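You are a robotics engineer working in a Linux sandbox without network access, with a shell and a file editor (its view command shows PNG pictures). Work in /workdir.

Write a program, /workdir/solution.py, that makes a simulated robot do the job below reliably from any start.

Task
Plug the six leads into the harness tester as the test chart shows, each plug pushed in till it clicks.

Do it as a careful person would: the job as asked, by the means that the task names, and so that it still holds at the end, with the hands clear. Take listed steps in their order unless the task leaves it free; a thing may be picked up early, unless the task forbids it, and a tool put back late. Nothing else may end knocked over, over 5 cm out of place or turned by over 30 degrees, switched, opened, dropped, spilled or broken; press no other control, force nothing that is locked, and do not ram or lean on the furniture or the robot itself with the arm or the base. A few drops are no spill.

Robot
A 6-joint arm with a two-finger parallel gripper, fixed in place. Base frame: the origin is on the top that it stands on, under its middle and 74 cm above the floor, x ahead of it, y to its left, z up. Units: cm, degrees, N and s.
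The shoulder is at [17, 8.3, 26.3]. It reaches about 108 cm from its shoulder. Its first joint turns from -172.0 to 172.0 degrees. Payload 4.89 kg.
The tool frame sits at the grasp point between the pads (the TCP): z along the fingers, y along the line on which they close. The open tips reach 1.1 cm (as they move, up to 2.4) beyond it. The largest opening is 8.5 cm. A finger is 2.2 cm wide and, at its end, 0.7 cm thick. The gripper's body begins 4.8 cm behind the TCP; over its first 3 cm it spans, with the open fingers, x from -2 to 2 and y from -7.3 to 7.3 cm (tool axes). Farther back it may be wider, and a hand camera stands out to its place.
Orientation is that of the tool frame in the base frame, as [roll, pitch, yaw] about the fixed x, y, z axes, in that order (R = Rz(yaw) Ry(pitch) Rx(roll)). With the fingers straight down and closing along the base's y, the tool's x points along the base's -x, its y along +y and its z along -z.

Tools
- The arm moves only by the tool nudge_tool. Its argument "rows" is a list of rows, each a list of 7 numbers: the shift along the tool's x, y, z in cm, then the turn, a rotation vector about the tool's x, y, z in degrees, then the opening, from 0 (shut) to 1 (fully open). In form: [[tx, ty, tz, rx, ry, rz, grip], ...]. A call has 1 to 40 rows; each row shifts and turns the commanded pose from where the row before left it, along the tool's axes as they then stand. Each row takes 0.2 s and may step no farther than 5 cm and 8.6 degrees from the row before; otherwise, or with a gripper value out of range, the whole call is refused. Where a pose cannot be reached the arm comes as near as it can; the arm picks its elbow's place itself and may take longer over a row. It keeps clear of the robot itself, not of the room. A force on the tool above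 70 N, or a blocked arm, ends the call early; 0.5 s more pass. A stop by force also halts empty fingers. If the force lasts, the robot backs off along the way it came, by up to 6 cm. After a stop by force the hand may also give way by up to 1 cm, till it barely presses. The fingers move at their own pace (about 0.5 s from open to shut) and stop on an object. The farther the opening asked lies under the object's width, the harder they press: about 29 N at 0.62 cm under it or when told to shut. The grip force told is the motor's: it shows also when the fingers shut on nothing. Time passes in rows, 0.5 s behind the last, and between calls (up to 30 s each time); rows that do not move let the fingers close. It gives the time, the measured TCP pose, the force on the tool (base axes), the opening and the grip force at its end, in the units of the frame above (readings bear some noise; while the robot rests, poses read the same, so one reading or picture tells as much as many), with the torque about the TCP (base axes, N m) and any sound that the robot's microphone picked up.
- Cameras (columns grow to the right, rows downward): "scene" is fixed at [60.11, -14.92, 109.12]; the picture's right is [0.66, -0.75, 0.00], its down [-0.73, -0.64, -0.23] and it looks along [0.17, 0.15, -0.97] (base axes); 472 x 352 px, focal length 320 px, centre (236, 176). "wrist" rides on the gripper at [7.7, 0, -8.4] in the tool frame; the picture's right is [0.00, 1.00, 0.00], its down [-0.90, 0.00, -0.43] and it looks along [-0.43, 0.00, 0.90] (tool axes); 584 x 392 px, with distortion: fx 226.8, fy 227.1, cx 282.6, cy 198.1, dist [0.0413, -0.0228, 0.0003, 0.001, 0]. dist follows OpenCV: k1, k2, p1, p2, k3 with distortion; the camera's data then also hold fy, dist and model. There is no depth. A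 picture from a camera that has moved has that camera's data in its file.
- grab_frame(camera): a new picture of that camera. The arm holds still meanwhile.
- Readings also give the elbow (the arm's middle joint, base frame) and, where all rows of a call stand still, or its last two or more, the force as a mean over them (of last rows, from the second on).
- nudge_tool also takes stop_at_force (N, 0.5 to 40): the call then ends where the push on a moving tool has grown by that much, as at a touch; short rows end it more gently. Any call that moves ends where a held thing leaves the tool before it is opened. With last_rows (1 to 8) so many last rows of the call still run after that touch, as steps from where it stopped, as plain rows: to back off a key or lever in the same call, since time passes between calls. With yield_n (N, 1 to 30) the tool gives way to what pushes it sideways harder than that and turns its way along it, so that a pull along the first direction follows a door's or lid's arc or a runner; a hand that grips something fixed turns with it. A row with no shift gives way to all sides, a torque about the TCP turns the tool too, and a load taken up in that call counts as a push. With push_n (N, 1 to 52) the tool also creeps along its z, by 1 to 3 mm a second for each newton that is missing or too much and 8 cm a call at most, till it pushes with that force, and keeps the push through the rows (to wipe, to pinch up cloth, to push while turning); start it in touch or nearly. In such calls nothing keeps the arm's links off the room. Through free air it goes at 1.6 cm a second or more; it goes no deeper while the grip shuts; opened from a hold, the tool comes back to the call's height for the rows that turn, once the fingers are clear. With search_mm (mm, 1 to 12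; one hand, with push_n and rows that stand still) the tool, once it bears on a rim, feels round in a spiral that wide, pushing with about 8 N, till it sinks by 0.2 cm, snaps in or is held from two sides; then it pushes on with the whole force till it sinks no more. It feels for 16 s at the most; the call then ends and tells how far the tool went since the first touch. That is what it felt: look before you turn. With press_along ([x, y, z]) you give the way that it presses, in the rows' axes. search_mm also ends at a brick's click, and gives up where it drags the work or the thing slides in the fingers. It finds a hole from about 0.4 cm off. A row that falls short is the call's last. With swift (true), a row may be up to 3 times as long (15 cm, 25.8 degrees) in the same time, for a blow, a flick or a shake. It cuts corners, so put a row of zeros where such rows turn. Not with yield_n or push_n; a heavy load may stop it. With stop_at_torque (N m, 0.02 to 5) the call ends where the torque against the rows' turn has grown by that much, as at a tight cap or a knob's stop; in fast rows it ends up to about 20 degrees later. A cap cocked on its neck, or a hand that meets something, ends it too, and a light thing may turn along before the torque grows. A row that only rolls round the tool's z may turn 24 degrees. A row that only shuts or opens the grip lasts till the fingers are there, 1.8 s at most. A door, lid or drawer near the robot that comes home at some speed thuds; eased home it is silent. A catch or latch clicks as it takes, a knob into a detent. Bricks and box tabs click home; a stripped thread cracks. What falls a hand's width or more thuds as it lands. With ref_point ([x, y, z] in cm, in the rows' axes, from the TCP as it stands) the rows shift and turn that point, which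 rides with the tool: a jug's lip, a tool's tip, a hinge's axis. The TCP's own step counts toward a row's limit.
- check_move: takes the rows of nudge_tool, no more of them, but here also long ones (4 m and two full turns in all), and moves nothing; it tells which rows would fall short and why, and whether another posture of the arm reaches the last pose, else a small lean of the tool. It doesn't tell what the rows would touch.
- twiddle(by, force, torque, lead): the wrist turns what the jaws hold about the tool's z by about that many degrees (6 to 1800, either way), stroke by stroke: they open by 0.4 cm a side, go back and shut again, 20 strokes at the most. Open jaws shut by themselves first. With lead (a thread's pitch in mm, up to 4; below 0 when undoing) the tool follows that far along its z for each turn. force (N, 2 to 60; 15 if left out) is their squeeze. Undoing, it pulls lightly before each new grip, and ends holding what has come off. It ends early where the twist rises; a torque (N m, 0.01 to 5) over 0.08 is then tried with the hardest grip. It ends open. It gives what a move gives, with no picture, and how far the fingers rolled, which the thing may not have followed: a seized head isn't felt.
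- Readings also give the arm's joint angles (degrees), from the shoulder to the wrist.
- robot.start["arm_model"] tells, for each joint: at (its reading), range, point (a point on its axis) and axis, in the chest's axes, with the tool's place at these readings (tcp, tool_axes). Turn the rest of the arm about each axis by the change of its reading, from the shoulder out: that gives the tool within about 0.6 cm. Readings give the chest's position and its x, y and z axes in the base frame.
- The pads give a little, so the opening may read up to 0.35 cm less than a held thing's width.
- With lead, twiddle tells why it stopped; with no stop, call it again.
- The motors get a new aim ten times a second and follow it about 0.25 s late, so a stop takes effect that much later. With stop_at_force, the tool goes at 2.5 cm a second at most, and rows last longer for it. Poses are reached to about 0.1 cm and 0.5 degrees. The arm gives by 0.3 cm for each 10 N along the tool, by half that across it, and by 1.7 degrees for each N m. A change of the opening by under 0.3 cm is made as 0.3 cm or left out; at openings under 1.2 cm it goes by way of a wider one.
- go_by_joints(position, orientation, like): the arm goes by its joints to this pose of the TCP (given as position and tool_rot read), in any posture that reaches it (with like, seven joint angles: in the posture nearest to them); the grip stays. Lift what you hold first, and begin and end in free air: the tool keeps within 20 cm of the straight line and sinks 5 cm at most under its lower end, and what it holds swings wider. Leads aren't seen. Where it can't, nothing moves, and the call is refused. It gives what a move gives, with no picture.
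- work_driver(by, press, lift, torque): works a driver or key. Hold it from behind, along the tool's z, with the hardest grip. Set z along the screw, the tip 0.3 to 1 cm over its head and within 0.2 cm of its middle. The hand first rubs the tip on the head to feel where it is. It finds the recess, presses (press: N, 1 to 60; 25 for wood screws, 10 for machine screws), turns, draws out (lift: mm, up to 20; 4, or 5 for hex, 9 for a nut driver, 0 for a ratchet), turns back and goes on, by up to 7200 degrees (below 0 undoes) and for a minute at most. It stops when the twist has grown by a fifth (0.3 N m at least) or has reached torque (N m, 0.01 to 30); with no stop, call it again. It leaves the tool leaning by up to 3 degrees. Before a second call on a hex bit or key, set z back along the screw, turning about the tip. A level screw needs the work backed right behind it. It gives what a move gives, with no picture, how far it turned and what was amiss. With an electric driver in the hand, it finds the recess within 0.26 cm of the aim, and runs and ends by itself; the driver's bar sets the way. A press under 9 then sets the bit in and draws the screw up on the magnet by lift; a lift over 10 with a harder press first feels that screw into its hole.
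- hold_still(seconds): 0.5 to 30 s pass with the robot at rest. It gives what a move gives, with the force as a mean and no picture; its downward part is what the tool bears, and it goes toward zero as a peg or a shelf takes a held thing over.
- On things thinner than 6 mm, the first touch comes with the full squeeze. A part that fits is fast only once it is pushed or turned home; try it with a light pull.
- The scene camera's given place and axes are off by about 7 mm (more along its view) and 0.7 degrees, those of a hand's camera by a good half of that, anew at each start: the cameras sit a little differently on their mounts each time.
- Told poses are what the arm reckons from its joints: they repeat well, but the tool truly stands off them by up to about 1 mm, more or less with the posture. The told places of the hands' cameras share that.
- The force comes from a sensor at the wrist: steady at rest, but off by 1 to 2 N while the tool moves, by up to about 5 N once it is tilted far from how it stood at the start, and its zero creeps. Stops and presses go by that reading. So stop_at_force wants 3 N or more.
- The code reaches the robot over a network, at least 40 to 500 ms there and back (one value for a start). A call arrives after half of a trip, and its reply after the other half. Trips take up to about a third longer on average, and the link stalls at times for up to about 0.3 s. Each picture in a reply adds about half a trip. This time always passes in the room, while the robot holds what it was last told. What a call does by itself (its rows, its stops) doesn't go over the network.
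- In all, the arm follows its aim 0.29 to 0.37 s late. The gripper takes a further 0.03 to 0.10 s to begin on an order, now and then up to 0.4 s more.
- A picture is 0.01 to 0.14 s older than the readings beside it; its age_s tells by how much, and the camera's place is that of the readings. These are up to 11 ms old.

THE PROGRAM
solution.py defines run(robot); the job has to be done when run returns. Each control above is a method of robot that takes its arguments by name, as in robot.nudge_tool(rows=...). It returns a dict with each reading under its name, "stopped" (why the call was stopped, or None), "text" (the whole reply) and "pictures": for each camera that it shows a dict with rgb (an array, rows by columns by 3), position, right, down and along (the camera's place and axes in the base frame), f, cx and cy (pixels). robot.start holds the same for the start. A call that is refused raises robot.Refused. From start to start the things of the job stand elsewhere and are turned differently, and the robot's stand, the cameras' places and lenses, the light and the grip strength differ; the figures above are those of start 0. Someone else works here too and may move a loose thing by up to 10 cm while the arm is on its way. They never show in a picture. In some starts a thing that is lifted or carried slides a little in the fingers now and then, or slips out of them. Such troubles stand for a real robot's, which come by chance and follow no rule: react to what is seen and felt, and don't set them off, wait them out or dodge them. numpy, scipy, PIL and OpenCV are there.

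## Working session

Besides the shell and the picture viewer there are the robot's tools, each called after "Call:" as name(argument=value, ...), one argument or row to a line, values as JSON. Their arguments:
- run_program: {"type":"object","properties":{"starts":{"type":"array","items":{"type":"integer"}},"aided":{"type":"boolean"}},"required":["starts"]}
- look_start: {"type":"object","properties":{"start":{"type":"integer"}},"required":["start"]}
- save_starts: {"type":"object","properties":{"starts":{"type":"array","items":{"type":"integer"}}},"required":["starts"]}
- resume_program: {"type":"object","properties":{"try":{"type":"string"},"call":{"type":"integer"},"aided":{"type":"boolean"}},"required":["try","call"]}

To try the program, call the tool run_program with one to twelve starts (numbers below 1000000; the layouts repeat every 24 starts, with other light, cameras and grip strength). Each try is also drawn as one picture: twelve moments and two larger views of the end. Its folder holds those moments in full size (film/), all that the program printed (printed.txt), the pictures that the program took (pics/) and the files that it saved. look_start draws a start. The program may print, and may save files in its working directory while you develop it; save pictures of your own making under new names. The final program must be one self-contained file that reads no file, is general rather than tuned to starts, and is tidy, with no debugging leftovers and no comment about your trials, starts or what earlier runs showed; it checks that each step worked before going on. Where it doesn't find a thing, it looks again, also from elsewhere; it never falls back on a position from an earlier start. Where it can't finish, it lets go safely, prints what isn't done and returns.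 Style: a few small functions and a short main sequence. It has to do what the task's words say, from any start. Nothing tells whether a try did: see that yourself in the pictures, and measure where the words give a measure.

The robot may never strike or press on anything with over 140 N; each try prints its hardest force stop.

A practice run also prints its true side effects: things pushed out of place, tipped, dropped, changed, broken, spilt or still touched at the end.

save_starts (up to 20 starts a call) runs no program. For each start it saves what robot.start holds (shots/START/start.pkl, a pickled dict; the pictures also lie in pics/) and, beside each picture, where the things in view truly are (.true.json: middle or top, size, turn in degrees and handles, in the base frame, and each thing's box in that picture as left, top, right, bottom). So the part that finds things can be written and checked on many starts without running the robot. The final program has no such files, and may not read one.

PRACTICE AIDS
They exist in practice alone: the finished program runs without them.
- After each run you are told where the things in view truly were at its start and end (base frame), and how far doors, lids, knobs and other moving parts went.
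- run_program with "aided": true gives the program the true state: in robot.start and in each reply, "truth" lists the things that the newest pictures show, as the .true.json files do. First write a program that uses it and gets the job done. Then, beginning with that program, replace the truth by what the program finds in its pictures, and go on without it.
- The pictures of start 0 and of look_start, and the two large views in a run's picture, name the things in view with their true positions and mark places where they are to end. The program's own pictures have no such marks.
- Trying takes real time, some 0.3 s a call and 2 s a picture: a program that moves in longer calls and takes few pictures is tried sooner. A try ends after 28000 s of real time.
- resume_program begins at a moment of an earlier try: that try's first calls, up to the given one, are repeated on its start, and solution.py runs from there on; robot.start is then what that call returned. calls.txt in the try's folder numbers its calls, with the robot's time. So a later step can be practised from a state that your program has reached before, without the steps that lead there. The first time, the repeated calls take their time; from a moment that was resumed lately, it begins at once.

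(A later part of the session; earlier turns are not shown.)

```bash
cd /workdir; python3 -c "
import pickle,cv2,numpy as np, json
for g in range(2):
  ims=[]
  for i in range(12+6*g,12+6*g+6):
    s=pickle.load(open(f'shots/{i}/start.pkl','rb'))
    im=s['pictures']['scene']['rgb'][...,::-1]
    ims.append(cv2.resize(im,(661,493),interpolation=cv2.INTER_CUBIC))
  cv2.imwrite(f'tmp/m{g}.png',np.vstack([np.hstack(ims[:3]),np.hstack(ims[3:])]))
for i in range(24):
    s=pickle.load(open(f'shots/{i}/start.pkl','rb'))
    t=json.load(open(f'shots/{i}/pics/000_scene.true.json'))['things']
    w=s['pictures']['wrist']
    print(i,s['position'],s['joint angles'],s['chest position'],np.round(w['position']-s['position'],2),w['f'],w['cx'],w['cy'])
    print('   ',[(x['name'][:3],x['centre'],x.get('yaw')) for x in t if 'lead' not in x['name']])
" | cut -c1-420
```

```text
0 [47.41, -32.63, 38.96] [-53.0, 2.9, 0.0, 95.3, 98.3, 90.0, -53.0] [-0.01, -0.0, 26.29] [-7.62 -0.04  8.51] 226.8 282.6 198.1
    [('red', [79.6, 13.5, 0.8], 27.0), ('red', [84.5, 16.2, 0.8], 28.0), ('blu', [44.7, 3.7, 0.8], -9.0), ('blu', [50.3, 2.8, 0.8], -9.0), ('yel', [102.4, 11.4, 0.8], -24.0), ('yel', [107.5, 9.1, 0.8], -24.0), ('whi', [57.2, 4.3, 0.8], 14.0), ('whi', [62.7, 5.7, 0.8], 14.0), ('ora', [67.0, 14.6, 0.8], -28.0), ('ora', [72.0, 11.9, 0.8], -28.0)]
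1 [42.34, 22.59, 38.69] [13.6, -11.2, 0.0, 108.6, 97.5, 90.0, 13.6] [-0.0, 0.02, 26.29] [-7.58  0.03  8.57] 226.8 282.6 198.1
    [('red', [78.8, 9.8, 0.8], 6.0), ('red', [84.4, 10.4, 0.8], 6.0), ('blu', [39.4, 14.5, 0.8], 26.0), ('blu', [44.4, 17.0, 0.8], 26.0), ('yel', [94.4, 4.5, 0.8], -3.0), ('yel', [100.0, 4.2, 0.8], -3.0), ('whi', [57.5, 6.2, 0.8], -1.0), ('whi', [63.1, 6.1, 0.8], -1.0), ('ora', [73.3, 15.5, 0.8], 18.0), ('ora', [78.6, 17.1, 0.8], 18.0)]
2 [63.27, 0.9, 36.07] [-12.6, 9.9, 0.0, 91.8, 101.7, 90.0, -12.6] [-0.0, 0.03, 26.31] [-7.6   0.08  8.55] 226.8 282.6 198.1
    [('red', [80.1, 15.5, 0.8], 1.0), ('red', [85.7, 15.7, 0.8], 1.0), ('blu', [39.5, 14.4, 0.8], -31.0), ('blu', [44.3, 11.5, 0.8], -31.0), ('yel', [94.9, 1.0, 0.8], -3.0), ('yel', [100.5, 0.7, 0.8], -3.0), ('whi', [57.6, 2.6, 0.8], 27.0), ('whi', [62.8, 5.1, 0.8], 25.0), ('ora', [70.4, 7.5, 0.8], -37.0), ('ora', [74.9, 4.1, 0.8], -37.0)]
3 [56.38, -20.43, 38.45] [-36.3, 5.3, 0.0, 93.4, 98.8, 90.0, -36.3] [-0.0, -0.01, 26.29] [-7.6  -0.08  8.54] 226.8 282.6 198.1
    [('red', [76.8, 9.6, 0.8], -6.0), ('red', [82.4, 8.9, 0.8], -6.0), ('blu', [36.4, 20.8, 0.8], -7.0), ('blu', [41.9, 20.2, 0.8], -7.0), ('yel', [102.0, 5.4, 0.8], -9.0), ('yel', [107.5, 4.5, 0.8], -9.0), ('whi', [55.4, 5.7, 0.8], -17.0), ('whi', [60.7, 4.1, 0.8], -17.0), ('ora', [70.7, 16.7, 0.8], -8.0), ('ora', [76.2, 15.9, 0.8], -8.0)]
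4 [41.39, -17.38, 35.99] [-46.0, -15.7, 0.0, 116.0, 100.3, 90.1, -46.0] [0.0, 0.0, 26.28] [-7.75 -0.01  8.53] 226.8 282.6 198.1
    [('red', [78.3, 4.4, 0.8], 35.0), ('red', [82.9, 7.5, 0.8], 35.0), ('blu', [42.3, 16.3, 0.8], -31.0), ('blu', [47.1, 13.4, 0.8], -31.0), ('whi', [56.6, 4.6, 0.8], -30.0), ('whi', [61.4, 1.8, 0.8], -30.0), ('ora', [59.7, 12.4, 0.8], -28.0), ('ora', [64.7, 9.8, 0.8], -28.0)]
5 [55.18, 21.94, 34.87] [9.6, 5.6, 0.0, 98.5, 104.0, 90.0, 9.6] [0.01, 0.01, 26.31] [-7.78  0.04  8.57] 226.8 282.6 198.1
    [('red', [76.6, 5.3, 0.8], 18.0), ('red', [81.9, 7.1, 0.8], 18.0), ('blu', [43.7, 11.4, 0.8], -35.0), ('blu', [48.3, 8.2, 0.8], -35.0), ('yel', [102.4, 6.1, 0.8], -6.0), ('yel', [107.9, 5.5, 0.8], -6.0), ('whi', [56.5, 8.3, 0.8], 14.0), ('whi', [61.9, 9.7, 0.8], 14.0), ('ora', [69.2, 15.2, 0.8], 12.0), ('ora', [74.7, 16.4, 0.8], 12.0)]
6 [60.78, -14.52, 28.59] [-28.5, 12.1, 0.0, 100.5, 112.5, 90.0, -28.5] [0.01, -0.01, 26.29] [-7.68  0.09  8.52] 226.8 282.6 198.1
    [('red', [77.4, 10.1, 0.8], -25.0), ('blu', [39.5, 6.0, 0.8], 18.0), ('blu', [44.8, 7.7, 0.8], 18.0), ('yel', [103.2, 9.6, 0.8], -20.0), ('yel', [108.4, 7.6, 0.8], -20.0), ('whi', [48.5, 16.5, 0.8], 5.0), ('whi', [54.1, 17.0, 0.8], 5.0), ('ora', [63.5, 14.0, 0.8], -2.0), ('ora', [69.1, 13.8, 0.8], -1.0), ('bla', [89.5, 16.5, 0.8], -18.0)]
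7 [51.91, 10.19, 36.08] [-4.0, -4.3, 0.0, 106.6, 102.2, 90.0, -3.9] [-0.0, 0.0, 26.31] [-7.54 -0.08  8.57] 226.8 282.6 198.1
    [('red', [82.6, 12.6, 0.8], -15.0), ('red', [88.0, 11.7, 0.8], -17.0), ('blu', [38.1, 12.8, 0.8], -1.0), ('blu', [43.7, 12.7, 0.8], -1.0), ('yel', [104.4, 7.4, 0.8], -38.0), ('yel', [108.8, 4.2, 0.8], -40.0), ('whi', [57.9, 4.9, 0.8], 0.0), ('whi', [63.5, 4.9, 0.8], 0.0), ('ora', [68.9, 6.8, 0.8], 2.0), ('ora', [72.8, 6.5, 0.8], 7.0)]
8 [58.46, -26.31, 34.61] [-39.8, 12.2, 0.0, 91.1, 103.3, 90.0, -39.7] [-0.03, -0.12, 26.3] [-7.78  0.06  8.56] 226.8 282.6 198.1
    [('red', [46.1, -14.5, 0.8], 139.0), ('red', [41.9, -10.9, 0.8], 139.0), ('blu', [70.6, -53.4, 0.8], 152.0), ('blu', [65.6, -50.8, 0.8], 152.0), ('yel', [36.9, 9.1, 0.8], 146.0), ('yel', [32.2, 12.2, 0.8], 146.0), ('whi', [71.9, -24.8, 0.8], 155.0), ('whi', [66.8, -22.5, 0.9], 157.0), ('ora', [52.6, -26.2, 0.8], 113.0), ('ora', [50.4, -21.1, 0.8], 113.0)]
9 [56.16, -19.0, 29.8] [-35.2, 7.4, 0.0, 104.2, 111.6, 90.0, -35.2] [-0.0, -0.01, 26.3] [-7.64  0.06  8.52] 226.8 282.6 198.1
    [('red', [77.9, 5.2, 0.8], 15.0), ('red', [83.3, 6.4, 0.8], 14.0), ('blu', [41.2, 8.0, 0.8], 8.0), ('blu', [46.7, 8.8, 0.8], 8.0), ('yel', [105.3, 8.5, 0.8], -9.0), ('yel', [110.9, 7.6, 0.8], -9.0), ('whi', [55.6, 3.8, 0.8], 26.0), ('whi', [60.6, 6.3, 0.8], 26.0), ('ora', [72.3, 16.3, 0.8], -1.0), ('ora', [77.9, 16.2, 0.8], -1.0)]
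10 [53.19, 9.15, 30.46] [-5.2, -0.5, 0.0, 111.7, 111.1, 90.0, -5.1] [0.01, 0.0, 26.29] [-7.62 -0.06  8.53] 226.8 282.6 198.1
    [('red', [77.8, 16.6, 0.8], -26.0), ('red', [82.7, 14.1, 0.8], -28.0), ('blu', [42.6, 15.0, 0.8], -4.0), ('blu', [48.2, 14.6, 0.8], -4.0), ('yel', [104.0, 9.8, 0.8], -21.0), ('yel', [109.2, 7.8, 0.8], -21.0), ('whi', [53.3, 6.8, 0.8], 13.0), ('whi', [58.7, 8.1, 0.8], 13.0), ('ora', [70.1, 6.5, 0.8], 21.0), ('ora', [72.8, 6.5, 1.2], 36.0)]
11 [45.36, 21.82, 34.17] [11.7, -6.7, 0.0, 111.6, 105.0, 90.1, 11.5] [-0.01, -0.01, 26.29] [-7.8   0.05  8.57] 226.8 282.6 198.1
    [('red', [81.0, 14.6, 0.8], -8.0), ('red', [86.5, 13.9, 0.8], -8.0), ('blu', [39.3, 13.2, 0.8], -8.0), ('blu', [44.8, 12.4, 0.8], -8.0), ('yel', [103.2, 4.4, 0.8], -38.0), ('yel', [109.0, 1.6, 0.8], -33.0), ('whi', [52.6, 10.3, 0.8], 3.0), ('whi', [58.2, 10.6, 0.8], 3.0), ('ora', [65.6, 12.3, 0.8], 4.0), ('ora', [71.2, 12.6, 0.8], 4.0)]
12 [45.58, -13.44, 28.71] [-37.4, -8.7, 0.0, 121.9, 113.1, 90.0, -37.4] [0.01, -0.0, 26.3] [-7.69 -0.1   8.55] 226.8 282.6 198.1
    [('red', [79.3, 15.0, 0.8], -4.0), ('red', [85.6, 12.5, 0.8], -12.0), ('blu', [42.1, 10.6, 0.8], -10.0), ('blu', [47.6, 9.7, 0.8], -10.0), ('yel', [105.7, 17.1, 0.8], -33.0), ('yel', [110.4, 14.0, 0.8], -33.0), ('whi', [57.3, 15.5, 0.8], -6.0), ('whi', [62.9, 14.9, 0.8], -6.0), ('ora', [70.9, 5.6, 0.8], 11.0), ('ora', [76.3, 6.7, 0.8], 8.0)]
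13 [44.45, -24.04, 32.7] [-49.1, -5.5, 0.0, 112.8, 107.3, 90.0, -49.1] [-0.01, -0.01, 26.29] [-7.68 -0.07  8.54] 226.8 282.6 198.1
    [('red', [78.4, 7.8, 0.8], 9.0), ('red', [84.2, 8.6, 0.8], 6.0), ('blu', [45.9, 3.7, 0.8], 10.0), ('blu', [51.4, 4.7, 0.8], 10.0), ('whi', [56.2, 15.9, 0.8], 14.0), ('whi', [61.6, 17.1, 0.8], 14.0), ('ora', [72.8, 12.5, 0.8], 21.0), ('ora', [77.9, 14.8, 0.8], 22.0), ('bla', [84.1, 15.1, 0.8], -2.0), ('bla', [89.7, 14.6, 0.8], -3.0)]
14 [44.29, 32.46, 36.74] [24.8, 0.0, 0.0, 101.5, 101.5, 90.0, 24.8] [-0.01, -0.02, 26.32] [-7.59 -0.09  8.57] 226.8 282.6 198.1
    [('red', [17.6, 51.9, 0.8], 94.0), ('red', [17.1, 57.5, 0.8], 94.0), ('blu', [31.5, 15.3, 0.8], 98.0), ('blu', [30.7, 20.9, 0.8], 98.0), ('yel', [19.6, 76.9, 0.8], 82.0), ('yel', [20.4, 82.4, 0.8], 82.0), ('whi', [27.6, 27.6, 0.8], 99.0), ('whi', [26.8, 33.1, 0.8], 99.0), ('ora', [13.1, 33.6, 0.8], 93.0), ('ora', [12.9, 39.2, 0.8], 93.0)]
15 [58.94, 20.2, 33.16] [7.2, 10.0, 0.0, 96.0, 106.0, 90.0, 7.2] [0.0, 0.01, 26.3] [-7.75  0.06  8.52] 226.8 282.6 198.1
    [('red', [80.5, 12.6, 0.8], 8.0), ('red', [86.0, 13.4, 0.8], 8.0), ('blu', [40.1, 10.2, 0.8], -29.0), ('blu', [45.0, 7.5, 0.8], -29.0), ('yel', [104.9, 13.9, 0.9], -8.0), ('yel', [110.3, 12.9, 0.8], -11.0), ('whi', [52.8, 13.1, 0.8], -13.0), ('whi', [58.2, 11.8, 0.8], -13.0), ('ora', [65.5, 14.0, 0.8], -6.0), ('ora', [71.1, 13.4, 0.8], -6.0)]
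16 [54.06, -22.64, 36.62] [-39.8, 4.0, 0.0, 97.5, 101.6, 90.0, -39.8] [-0.02, 0.01, 26.3] [-7.7   0.04  8.54] 226.8 282.6 198.1
    [('red', [79.4, 10.7, 0.8], 35.0), ('red', [84.0, 13.9, 0.8], 35.0), ('blu', [41.0, 10.1, 0.8], -33.0), ('blu', [45.7, 7.1, 0.8], -33.0), ('yel', [102.8, 9.2, 0.8], 0.0), ('yel', [108.4, 9.2, 0.8], 0.0), ('whi', [56.5, 16.6, 0.8], -25.0), ('whi', [61.6, 14.3, 0.8], -25.0), ('ora', [66.6, 9.8, 0.8], 3.0), ('ora', [72.2, 10.1, 0.8], 3.0)]
17 [43.31, -13.26, 31.49] [-39.3, -13.8, 0.0, 121.4, 107.7, 90.0, -39.3] [-0.0, -0.02, 26.31] [-7.78  0.09  8.54] 226.8 282.6 198.1
    [('blu', [39.7, 14.7, 0.8], 4.0), ('blu', [45.3, 15.1, 0.8], 4.0), ('yel', [101.2, -2.4, 0.9], -14.0), ('yel', [106.0, -1.9, 0.8], -4.0), ('whi', [57.4, 7.0, 0.8], 9.0), ('whi', [62.9, 7.9, 0.8], 9.0), ('ora', [65.7, 15.0, 0.8], 12.0), ('ora', [71.2, 16.1, 0.8], 12.0), ('bla', [89.1, 6.0, 0.8], 16.0), ('bla', [94.5, 7.0, 0.8], 15.0)]
18 [59.83, 5.0, 39.43] [-9.1, 4.7, 0.0, 92.7, 97.5, 90.0, -9.0] [0.01, -0.0, 26.3] [-7.78  0.08  8.53] 226.8 282.6 198.1
    [('red', [79.0, 11.4, 0.8], 26.0), ('red', [84.1, 13.9, 0.8], 26.0), ('blu', [35.8, 23.2, 0.8], -31.0), ('blu', [40.6, 20.3, 0.8], -31.0), ('yel', [103.1, 11.0, 0.8], -19.0), ('yel', [108.4, 9.2, 0.8], -19.0), ('whi', [50.8, 16.3, 0.8], -35.0), ('whi', [55.4, 13.1, 0.8], -35.0), ('ora', [66.6, 15.4, 0.8], 17.0), ('ora', [71.9, 17.1, 0.8], 17.0)]
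19 [8.96, 55.24, 31.07] [72.9, 9.1, 0.0, 100.3, 109.4, 90.0, 73.0] [0.01, -0.01, 26.29] [-7.75 -0.08  8.52] 226.8 282.6 198.1
    [('red', [18.9, 55.0, 0.8], 99.0), ('red', [18.0, 60.5, 0.8], 99.0), ('blu', [29.4, 17.7, 0.8], 72.0), ('blu', [31.0, 23.1, 0.9], 72.0), ('yel', [24.4, 81.4, 0.8], 110.0), ('yel', [22.5, 86.7, 0.8], 110.0), ('whi', [17.6, 21.7, 0.8], 83.0), ('whi', [18.3, 27.2, 0.8], 83.0), ('ora', [27.9, 45.1, 0.8], 89.0), ('ora', [28.0, 50.7, 0.8], 89.0)]
20 [48.81, 37.09, 39.24] [27.2, 8.3, 0.0, 88.9, 97.2, 90.0, 27.2] [0.01, 0.01, 26.32] [-7.6   0.06  8.56] 226.8 282.6 198.1
    [('red', [77.7, 10.2, 0.8], -16.0), ('red', [83.0, 8.7, 0.8], -16.0), ('blu', [37.5, 21.7, 0.8], -12.0), ('blu', [43.0, 20.6, 0.8], -12.0), ('yel', [104.3, 5.8, 0.8], -25.0), ('yel', [109.4, 3.4, 0.8], -25.0), ('whi', [53.5, 4.9, 0.8], 17.0), ('whi', [60.5, 4.8, 0.8], 13.0), ('ora', [62.9, 16.4, 0.8], -3.0), ('ora', [68.6, 16.9, 0.8], -3.0)]
21 [0.37, 64.64, 29.76] [83.1, 22.2, 0.0, 85.1, 107.3, 90.0, 83.1] [-0.0, -0.0, 26.28] [-7.69  0.1   8.54] 226.8 282.6 198.1
    [('red', [23.0, 55.1, 0.8], 94.0), ('red', [22.6, 60.7, 0.8], 94.0), ('blu', [34.4, 17.9, 0.8], 88.0), ('blu', [34.6, 23.5, 0.8], 88.0), ('yel', [19.7, 85.3, 0.8], 70.0), ('yel', [21.6, 90.6, 0.8], 72.0), ('whi', [21.2, 26.5, 0.8], 78.0), ('whi', [22.4, 32.0, 0.8], 78.0), ('ora', [20.4, 42.6, 0.8], 91.0), ('ora', [20.4, 48.2, 0.8], 91.0)]
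22 [37.44, 10.5, 30.58] [-5.4, -24.4, 0.0, 129.5, 105.2, 90.0, -5.3] [0.01, -0.0, 26.29] [-7.77  0.04  8.53] 226.8 282.6 198.1
    [('red', [43.2, -16.9, 0.8], 115.0), ('red', [40.8, -11.8, 0.8], 115.0), ('blu', [77.9, -46.2, 0.8], 129.0), ('blu', [74.3, -41.8, 0.8], 129.0), ('yel', [43.3, 9.8, 0.8], 142.0), ('yel', [38.7, 13.2, 0.8], 143.0), ('whi', [71.6, -22.8, 0.8], 152.0), ('whi', [66.7, -20.2, 0.8], 152.0), ('ora', [60.0, -27.6, 0.8], 137.0), ('ora', [55.9, -23.8, 0.8], 137.0)]
23 [63.15, 1.09, 33.68] [-12.5, 10.5, 0.0, 94.7, 105.1, 89.9, -12.5] [0.0, -0.0, 26.3] [-7.59  0.01  8.5 ] 226.8 282.6 198.1
    [('red', [79.9, 14.1, 0.8], -19.0), ('red', [85.2, 12.4, 0.8], -19.0), ('blu', [45.3, 1.3, 0.8], -28.0), ('blu', [50.2, -1.4, 0.8], -28.0), ('yel', [101.9, 13.2, 0.8], 1.0), ('yel', [107.5, 13.3, 0.8], 1.0), ('whi', [51.2, 9.1, 0.8], 28.0), ('whi', [56.4, 11.2, 0.8], 23.0), ('ora', [69.9, 6.4, 0.8], -14.0), ('ora', [74.7, 5.8, 0.8], -15.0)]
```

View /workdir/tmp/m0.png

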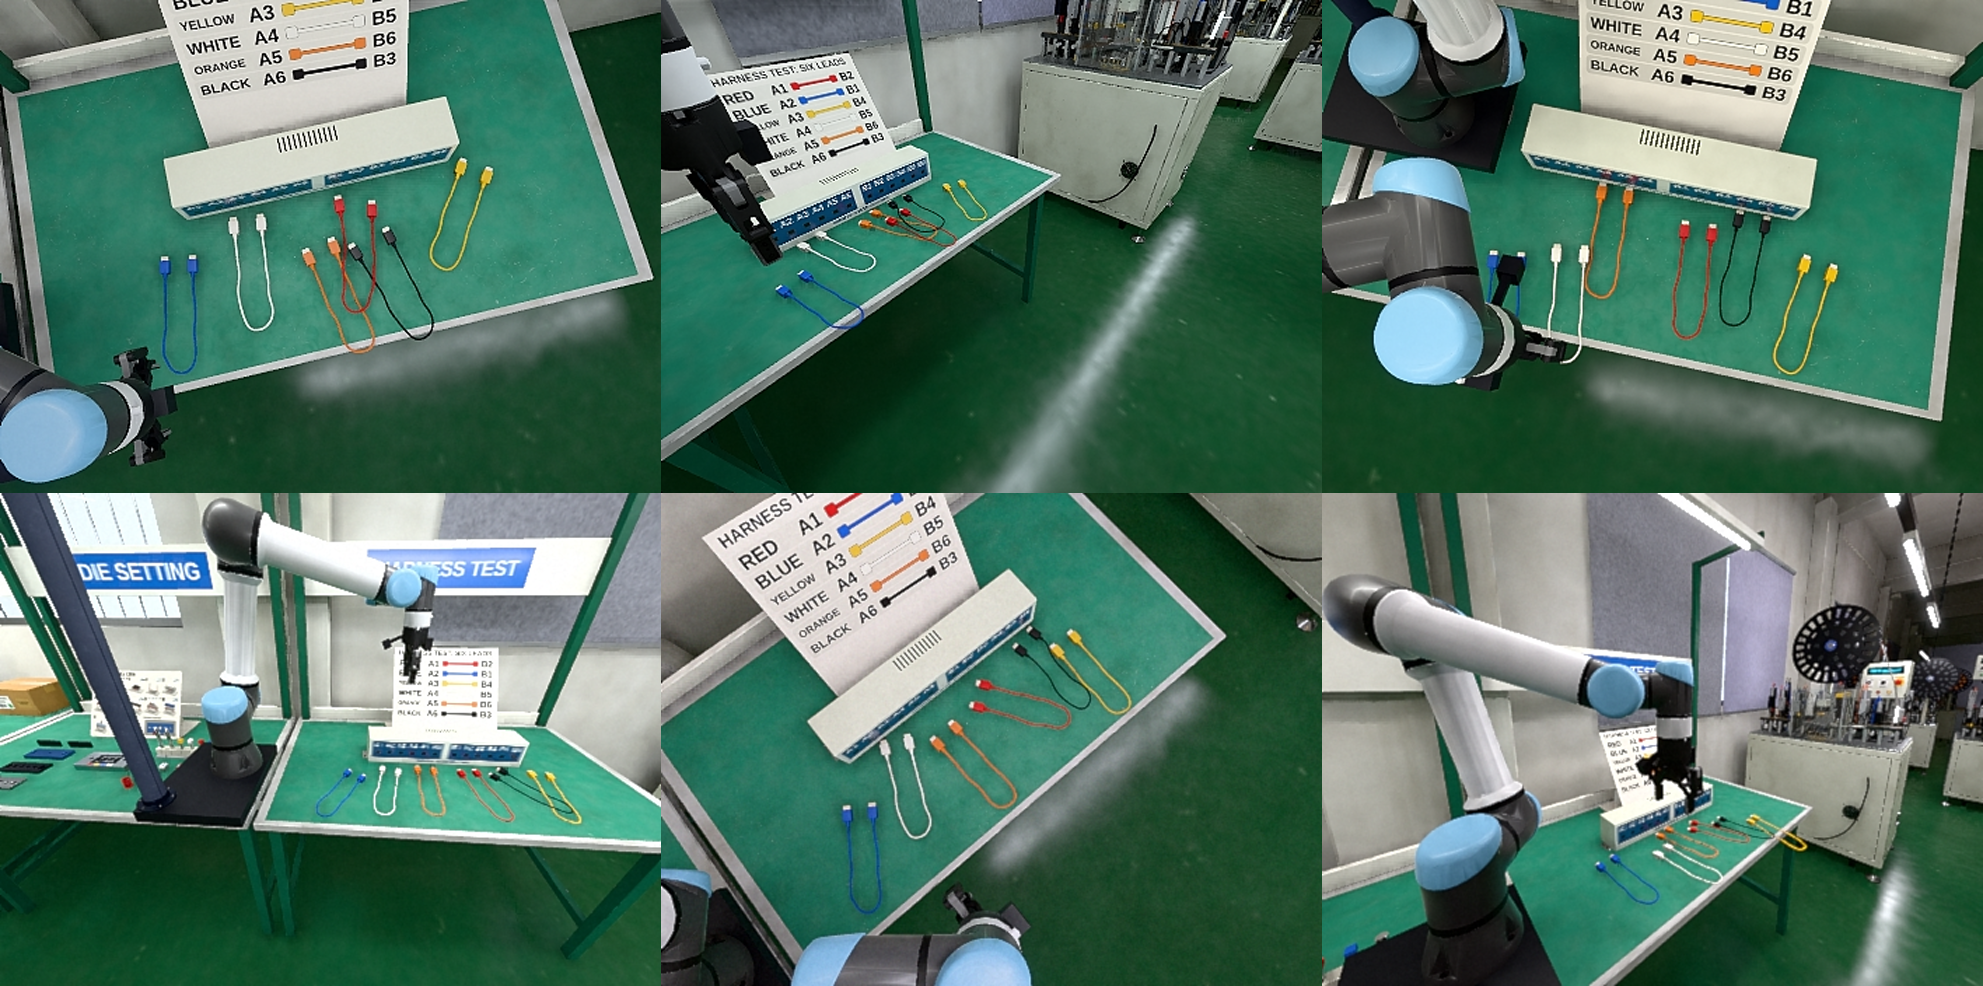

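View /workdir/tmp/m1.png

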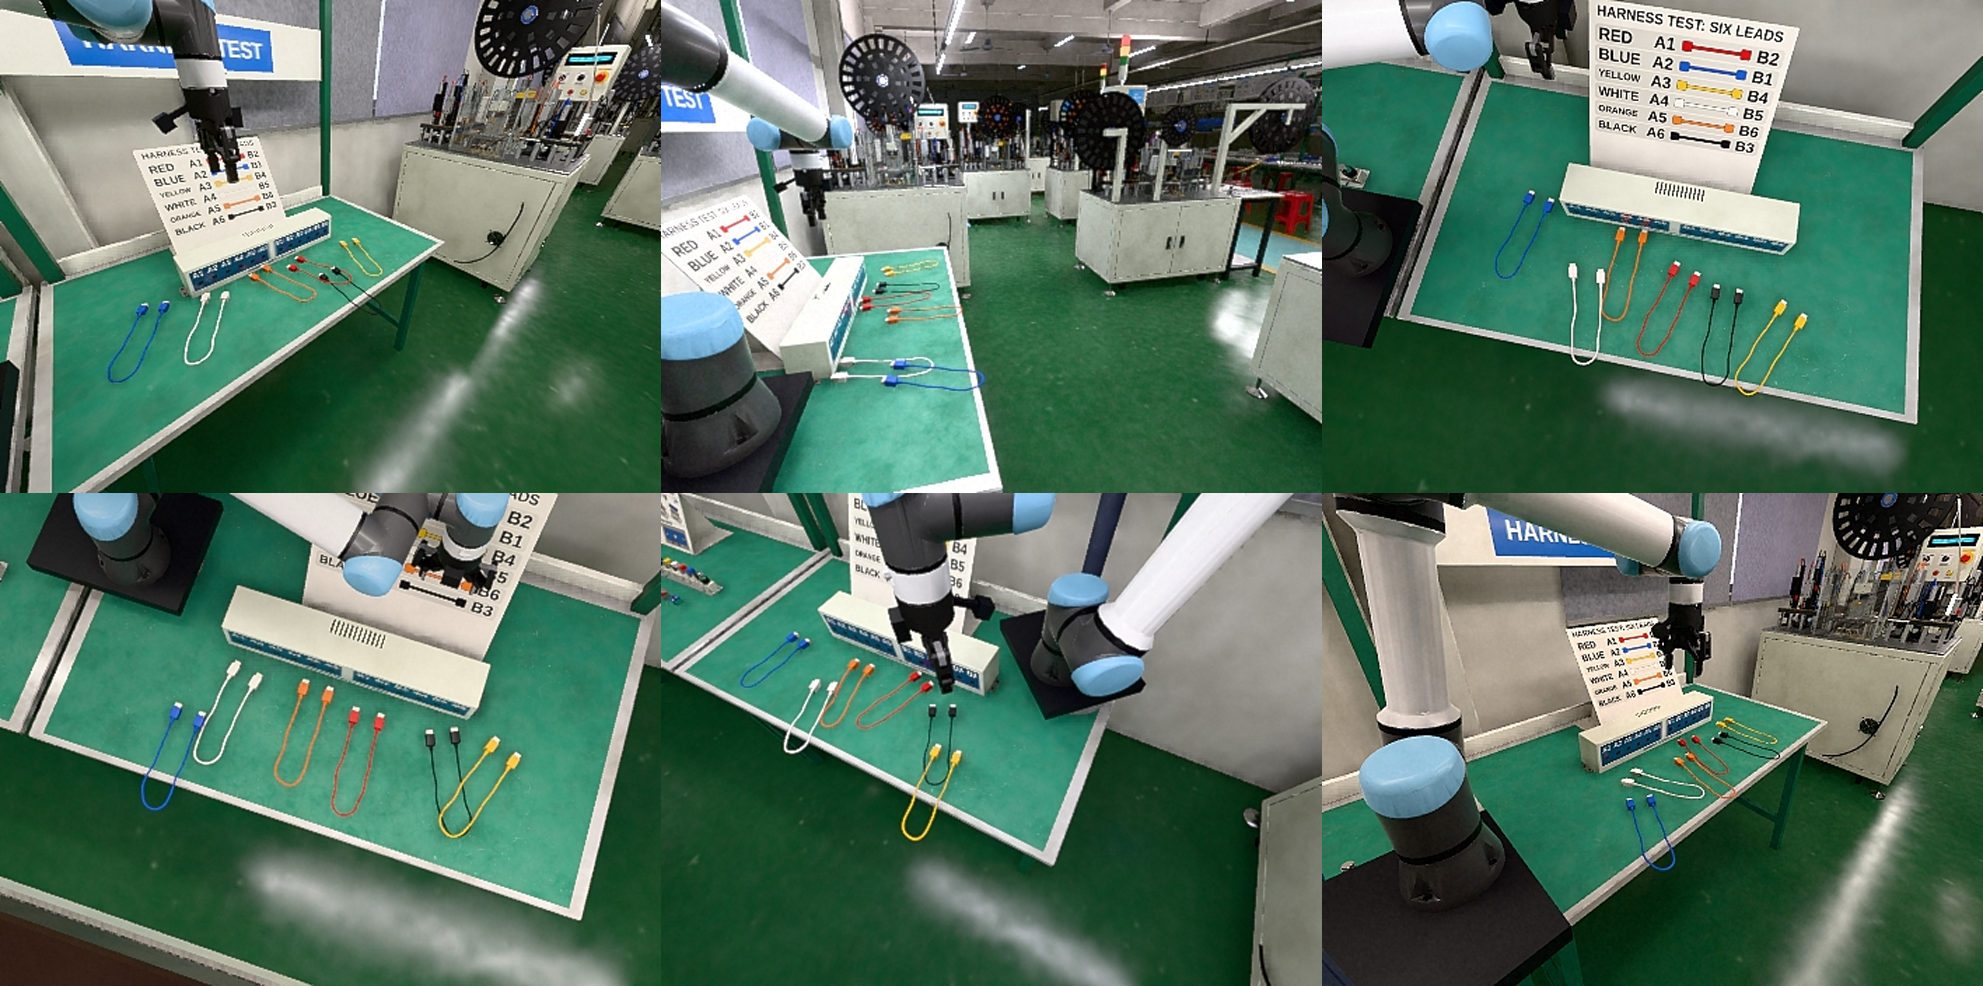

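```bash
cd /workdir
cat > lib0.py <<'E'
import numpy as np, pickle, time
from scipy.spatial.transform import Rotation as Rot
def pose(r):
    return np.array(r['position'],float), Rot.from_euler('xyz', r['tool_rot'], degrees=True).as_matrix()
def toolR(yaw, tilt):
    f=np.array([np.cos(np.radians(yaw)),np.sin(np.radians(yaw)),0]); u=np.array([0,0,1.]); t=np.radians(tilt)
    z=f*np.sin(t)-u*np.cos(t); x=f*np.cos(t)+u*np.sin(t)
    return np.column_stack([x,np.cross(z,x),z])
def rows_to(p0,R0,p1,R1,g,step=4.5,turn=8.):
    rv=Rot.from_matrix(R0.T@R1).as_rotvec()
    n=max(1,int(np.ceil(max(np.linalg.norm(p1-p0)/step,np.degrees(np.linalg.norm(rv))/turn))))
    rows=[];R=R0
    for i in range(n):
        rows.append([*map(float,R.T@(p1-p0)/n),*map(float,np.degrees(rv)/n),g])
        R=R@Rot.from_rotvec(rv/n).as_matrix()
    return rows
class A:
    def __init__(s,robot): s.r=robot; s.last=robot.start; s.log=[]
    def go(s,p,R,g=1.,**k):
        p0,R0=pose(s.last); p=np.array(p,float)
        st={a:k.pop(a) for a in ('step','turn') if a in k}
        rows=rows_to(p0,R0,p,R,g,**st)
        for i in range(0,len(rows),40):
            t=time.time()
            s.last=s.r.nudge_tool(rows=rows[i:i+40],**k)
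        p1,R1=pose(s.last)
        print('go',np.round(p,2),'err',np.round(p1-p,2),np.round(np.degrees(Rot.from_matrix(R1@R.T).as_rotvec()),2),s.last['stopped'],list(s.last.get('pictures',{})),'F',s.last['wrist_force'],'g',s.last['grip_width'],s.last['grasp_force'],'t',s.last['clock'],s.last['joint angles'])
        return s.last
    def pic(s,name,cam='wrist'):
        r=s.r.grab_frame(camera=cam)
        pickle.dump((r,s.last),open(name+'.pkl','wb'))
        return r
E
cat lib0.py > solution.py; cat >> solution.py <<'E'
def run(robot):
    a=A(robot)
    print(a.go([60,-10,35],toolR(180,0))['text'])
    a.go([70,0,30],toolR(90,30))
    r=a.pic('v0'); print(r.keys(), r['text'])
    a.go([70,5,15],toolR(90,45)); a.pic('v1')
    a.go([62,10,6],toolR(90,65)); a.pic('v2')
    a.go([72,12,6],toolR(90,65)); a.pic('v3')
    a.go([84,12,6],toolR(90,65)); a.pic('v4')
    a.go([57.7,2.3,5],toolR(104,45)); a.pic('v5')
    a.go([57.7,2.3,10],toolR(104,45))
    a.go([57.7,2.3,10],toolR(104,0)); a.pic('v6')
    a.go([57.7,2.3,3],toolR(104,0)); a.pic('v7')
    a.pic('s','scene')
E
```

```text
(no output)
```

Call:
run_program(
  starts=[0],
  aided=true,
)

```text
start 0: the program ran to its end; ended at 27 s after 19 calls; force stops 0; side effects: none; picture: runs/004_start0/film.png
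truly, at the start (base frame, cm): red lead middle [87.7, 4.2, 0.3]; red plug middle [79.6, 13.5, 0.8], turned 27.0 degrees; red plug middle [84.5, 16.2, 0.8], turned 28.0 degrees; blue lead middle [45.6, -8.7, 0.3]; blue plug middle [44.7, 3.7, 0.8], turned -9.0 degrees; blue plug middle [50.3, 2.8, 0.8], turned -9.0 degrees; yellow lead middle [100.0, -0.8, 0.3]; yellow plug middle [102.4, 11.4, 0.8], turned -24.0 degrees; yellow plug middle [107.5, 9.1, 0.8], turned -24.0 degrees; white lead middle [62.9, -6.7, 0.3]; white plug middle [57.2, 4.3, 0.8], turned 14.0 degrees; white plug middle [62.7, 5.7, 0.8], turned 14.0 degrees; orange lead middle [68.0, 1.7, 0.3]; orange plug middle [67.0, 14.6, 0.8], turned -28.0 degrees; orange plug middle [72.0, 11.9, 0.8], turned -28.0 degrees; black lead middle [90.7, -3.2, 0.4]
truly, at the end (base frame, cm): red lead middle [87.7, 4.2, 0.3]; red plug middle [79.6, 13.5, 0.8], turned 27.0 degrees; red plug middle [84.5, 16.2, 0.8], turned 28.0 degrees; blue lead middle [45.6, -8.7, 0.3]; blue plug middle [44.7, 3.7, 0.8], turned -9.0 degrees; blue plug middle [50.3, 2.8, 0.8], turned -9.0 degrees; yellow lead middle [100.0, -0.8, 0.3]; yellow plug middle [102.4, 11.4, 0.8], turned -24.0 degrees; yellow plug middle [107.5, 9.1, 0.8], turned -24.0 degrees; white lead middle [62.9, -6.7, 0.3]; white plug middle [57.2, 4.3, 0.8], turned 14.0 degrees; white plug middle [62.7, 5.7, 0.8], turned 14.0 degrees; orange lead middle [68.0, 1.7, 0.3]; orange plug middle [67.0, 14.6, 0.8], turned -28.0 degrees; orange plug middle [72.0, 11.9, 0.8], turned -28.0 degrees; black lead middle [90.7, -3.2, 0.4]
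go [ 60. -10.  35.] err [-0.05 -0.12  0.  ] [-0.  0.  0.] None [] F [-0.2, -0.4, -0.1] g 8.52 0.0 t 2.9 [-24.8, 7.0, 0.0, 96.8, 103.8, 90.0, -24.7]
clock: 2.9
position: [59.95, -10.12, 35.0]
tool_rot: [-180.0, 0.0, -180.0]
wrist_force: [-0.2, -0.4, -0.1]
torque: [0.03, -0.05, 0.01]
grip_width: 8.52
grasp_force: 0.0
joint angles: [-24.8, 7.0, 0.0, 96.8, 103.8, 90.0, -24.7]
elbow: [10.99, -1.5, 68.49]
joints allow a turn about the tool's z of: [200.0, -150.0]
chest position: [-0.01, -0.0, 26.29]
chest axes: [[1.0, 0.0, 0.0], [0.0, 1.0, 0.0], [0.0, 0.0, 1.0]]
go [70.  0. 30.] err [ 0.06  0.08 -0.02] [-0.1   0.09 -0.25] None [] F [-0.4, -0.5, -0.4] g 8.52 0.1 t 6.3 [-22.5, 23.2, 0.0, 85.0, 95.8, 62.6, 64.8]
dict_keys(['stopped', 'text', 'taken', 'truth', 'pictures']) taken
go [70.  5. 15.] err [-0.04  0.02 -0.01] [0.1  0.07 0.47] None [] F [-0.1, -0.2, -0.2] g 8.52 0.1 t 8.8 [-22.6, 35.3, 0.0, 94.8, 108.5, 49.3, 59.0]
go [62. 10.  6.] err [ 0.09 -0.02  0.03] [-0.2  -0.26 -0.14] None [] F [0.3, -0.7, -0.2] g 8.52 0.1 t 11.1 [-25.6, 43.2, 0.0, 107.5, 108.5, 35.1, 41.7]
go [72. 12.  6.] err [ 0.03 -0.03 -0.06] [0.1  0.08 0.08] None [] F [-0.3, -0.6, -0.3] g 8.52 0.1 t 13.3 [-20.2, 51.3, 0.0, 90.5, 104.9, 31.7, 48.8]
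go [84. 12.  6.] err [-0.03  0.02  0.01] [0.2  0.13 0.07] None [] F [-0.4, -0.4, -0.3] g 8.52 0.1 t 15.6 [-17.1, 63.3, 0.0, 64.2, 94.9, 29.9, 53.7]
go [57.7  2.3  5. ] err [ 0.03  0.21 -0.04] [ 0.03 -0.14 -0.24] None [] F [0.2, 0.0, 0.1] g 8.52 0.1 t 19.5 [-27.7, 37.2, 0.0, 108.9, 112.7, 57.9, 38.6]
go [57.7  2.3 10. ] err [-0.06 -0.09  0.01] [-0.05 -0.23 -0.31] None [] F [0.0, -0.4, -0.1] g 8.52 0.0 t 21.6 [-28.0, 31.4, 0.0, 108.2, 106.3, 58.1, 38.4]
go [57.7  2.3 10. ] err [0.02 0.1  0.  ] [-0.17  0.27  0.1 ] None [] F [-0.1, -0.4, -0.2] g 8.52 0.0 t 23.8 [-12.3, 22.8, 0.0, 120.1, 142.6, 90.2, 63.6]
go [57.7  2.3  3. ] err [-0.06 -0.04  0.01] [0.19 0.05 0.2 ] None [] F [0.1, 0.2, 0.1] g 8.52 0.1 t 25.9 [-12.6, 32.0, 0.0, 121.6, 153.5, 89.8, 63.2]
```

```bash
cd /workdir; ls -R runs/004_start0 | head -60; cat runs/004_start0/calls.txt | cut -c1-200 | head; python3 -c "
import pickle,cv2,numpy as np
ims=[]
for n in ['v0','v1','v2','v3','v4','v5','v6','v7']:
    r,l=pickle.load(open(f'runs/004_start0/{n}.pkl','rb'))
    ims.append(cv2.resize(r['pictures']['wrist']['rgb'][...,::-1],(876,588),interpolation=cv2.INTER_CUBIC))
print(r['truth'])
cv2.imwrite('tmp/a.png',np.vstack([np.hstack(ims[:2]),np.hstack(ims[2:4])]))
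cv2.imwrite('tmp/b.png',np.vstack([np.hstack(ims[4:6]),np.hstack(ims[6:8])]))
" | cut -c1-600
```

```text
runs/004_start0:
calls.txt
film
film.png
pics
printed.txt
s.pkl
solution.py
v0.pkl
v1.pkl
v2.pkl
v3.pkl
v4.pkl
v5.pkl
v6.pkl
v7.pkl

runs/004_start0/film:
00_0s.png
01_6s.png
02_6s.png
03_11s.png
04_11s.png
05_19s.png
06_19s.png
07_26s.png
08_26s.png
09_27s.png
10_27s.png
11_27s.png

runs/004_start0/pics:
000_scene.json
000_scene.png
000_wrist.json
000_wrist.png
004_wrist.json
004_wrist.png
006_wrist.json
006_wrist.png
008_wrist.json
008_wrist.png
011_wrist.json
011_wrist.png
013_wrist.json
013_wrist.png
016_wrist.json
016_wrist.png
019_wrist.json
019_wrist.png
022_wrist.json
022_wrist.png
023_scene.json
023_scene.png
1 2.9 s nudge_tool
2 6.3 s nudge_tool
3 6.7 s grab_frame
4 8.8 s nudge_tool
5 9.2 s grab_frame
6 11.1 s nudge_tool
7 11.5 s grab_frame
8 13.3 s nudge_tool
9 13.7 s grab_frame
10 15.6 s nudge_tool
[{'name': 'red lead', 'centre': [87.7, 4.2, 0.3], 'corners': [[93.3, -2.1, 0.2], [85.5, 14.3, 0.8], [80.5, 11.7, 0.8], [90.1, -4.0, 0.2]], 'top_z': 0.8}, {'name': 'red plug', 'centre': [79.6, 13.5, 0.8], 'size': [1.9, 1.6, 4.6], 'yaw': 27.0, 'tilt': 90, 'foot_top_z': [0.0, 1.6]}, {'name': 'red plug', 'centre': [84.5, 16.2, 0.8], 'size': [1.9, 1.6, 4.6], 'yaw': 28.0, 'tilt': 90, 'foot_top_z': [0.0, 1.6]}, {'name': 'blue lead', 'centre': [45.6, -8.7, 0.3], 'corners': [[49.9, 0.7, 0.8], [44.4, 1.6, 0.8], [42.6, -16.3, 0.2], [46.5, -16.9, 0.2]], 'top_z': 0.8}, {'name': 'blue plug', 'centre': [44.7
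```

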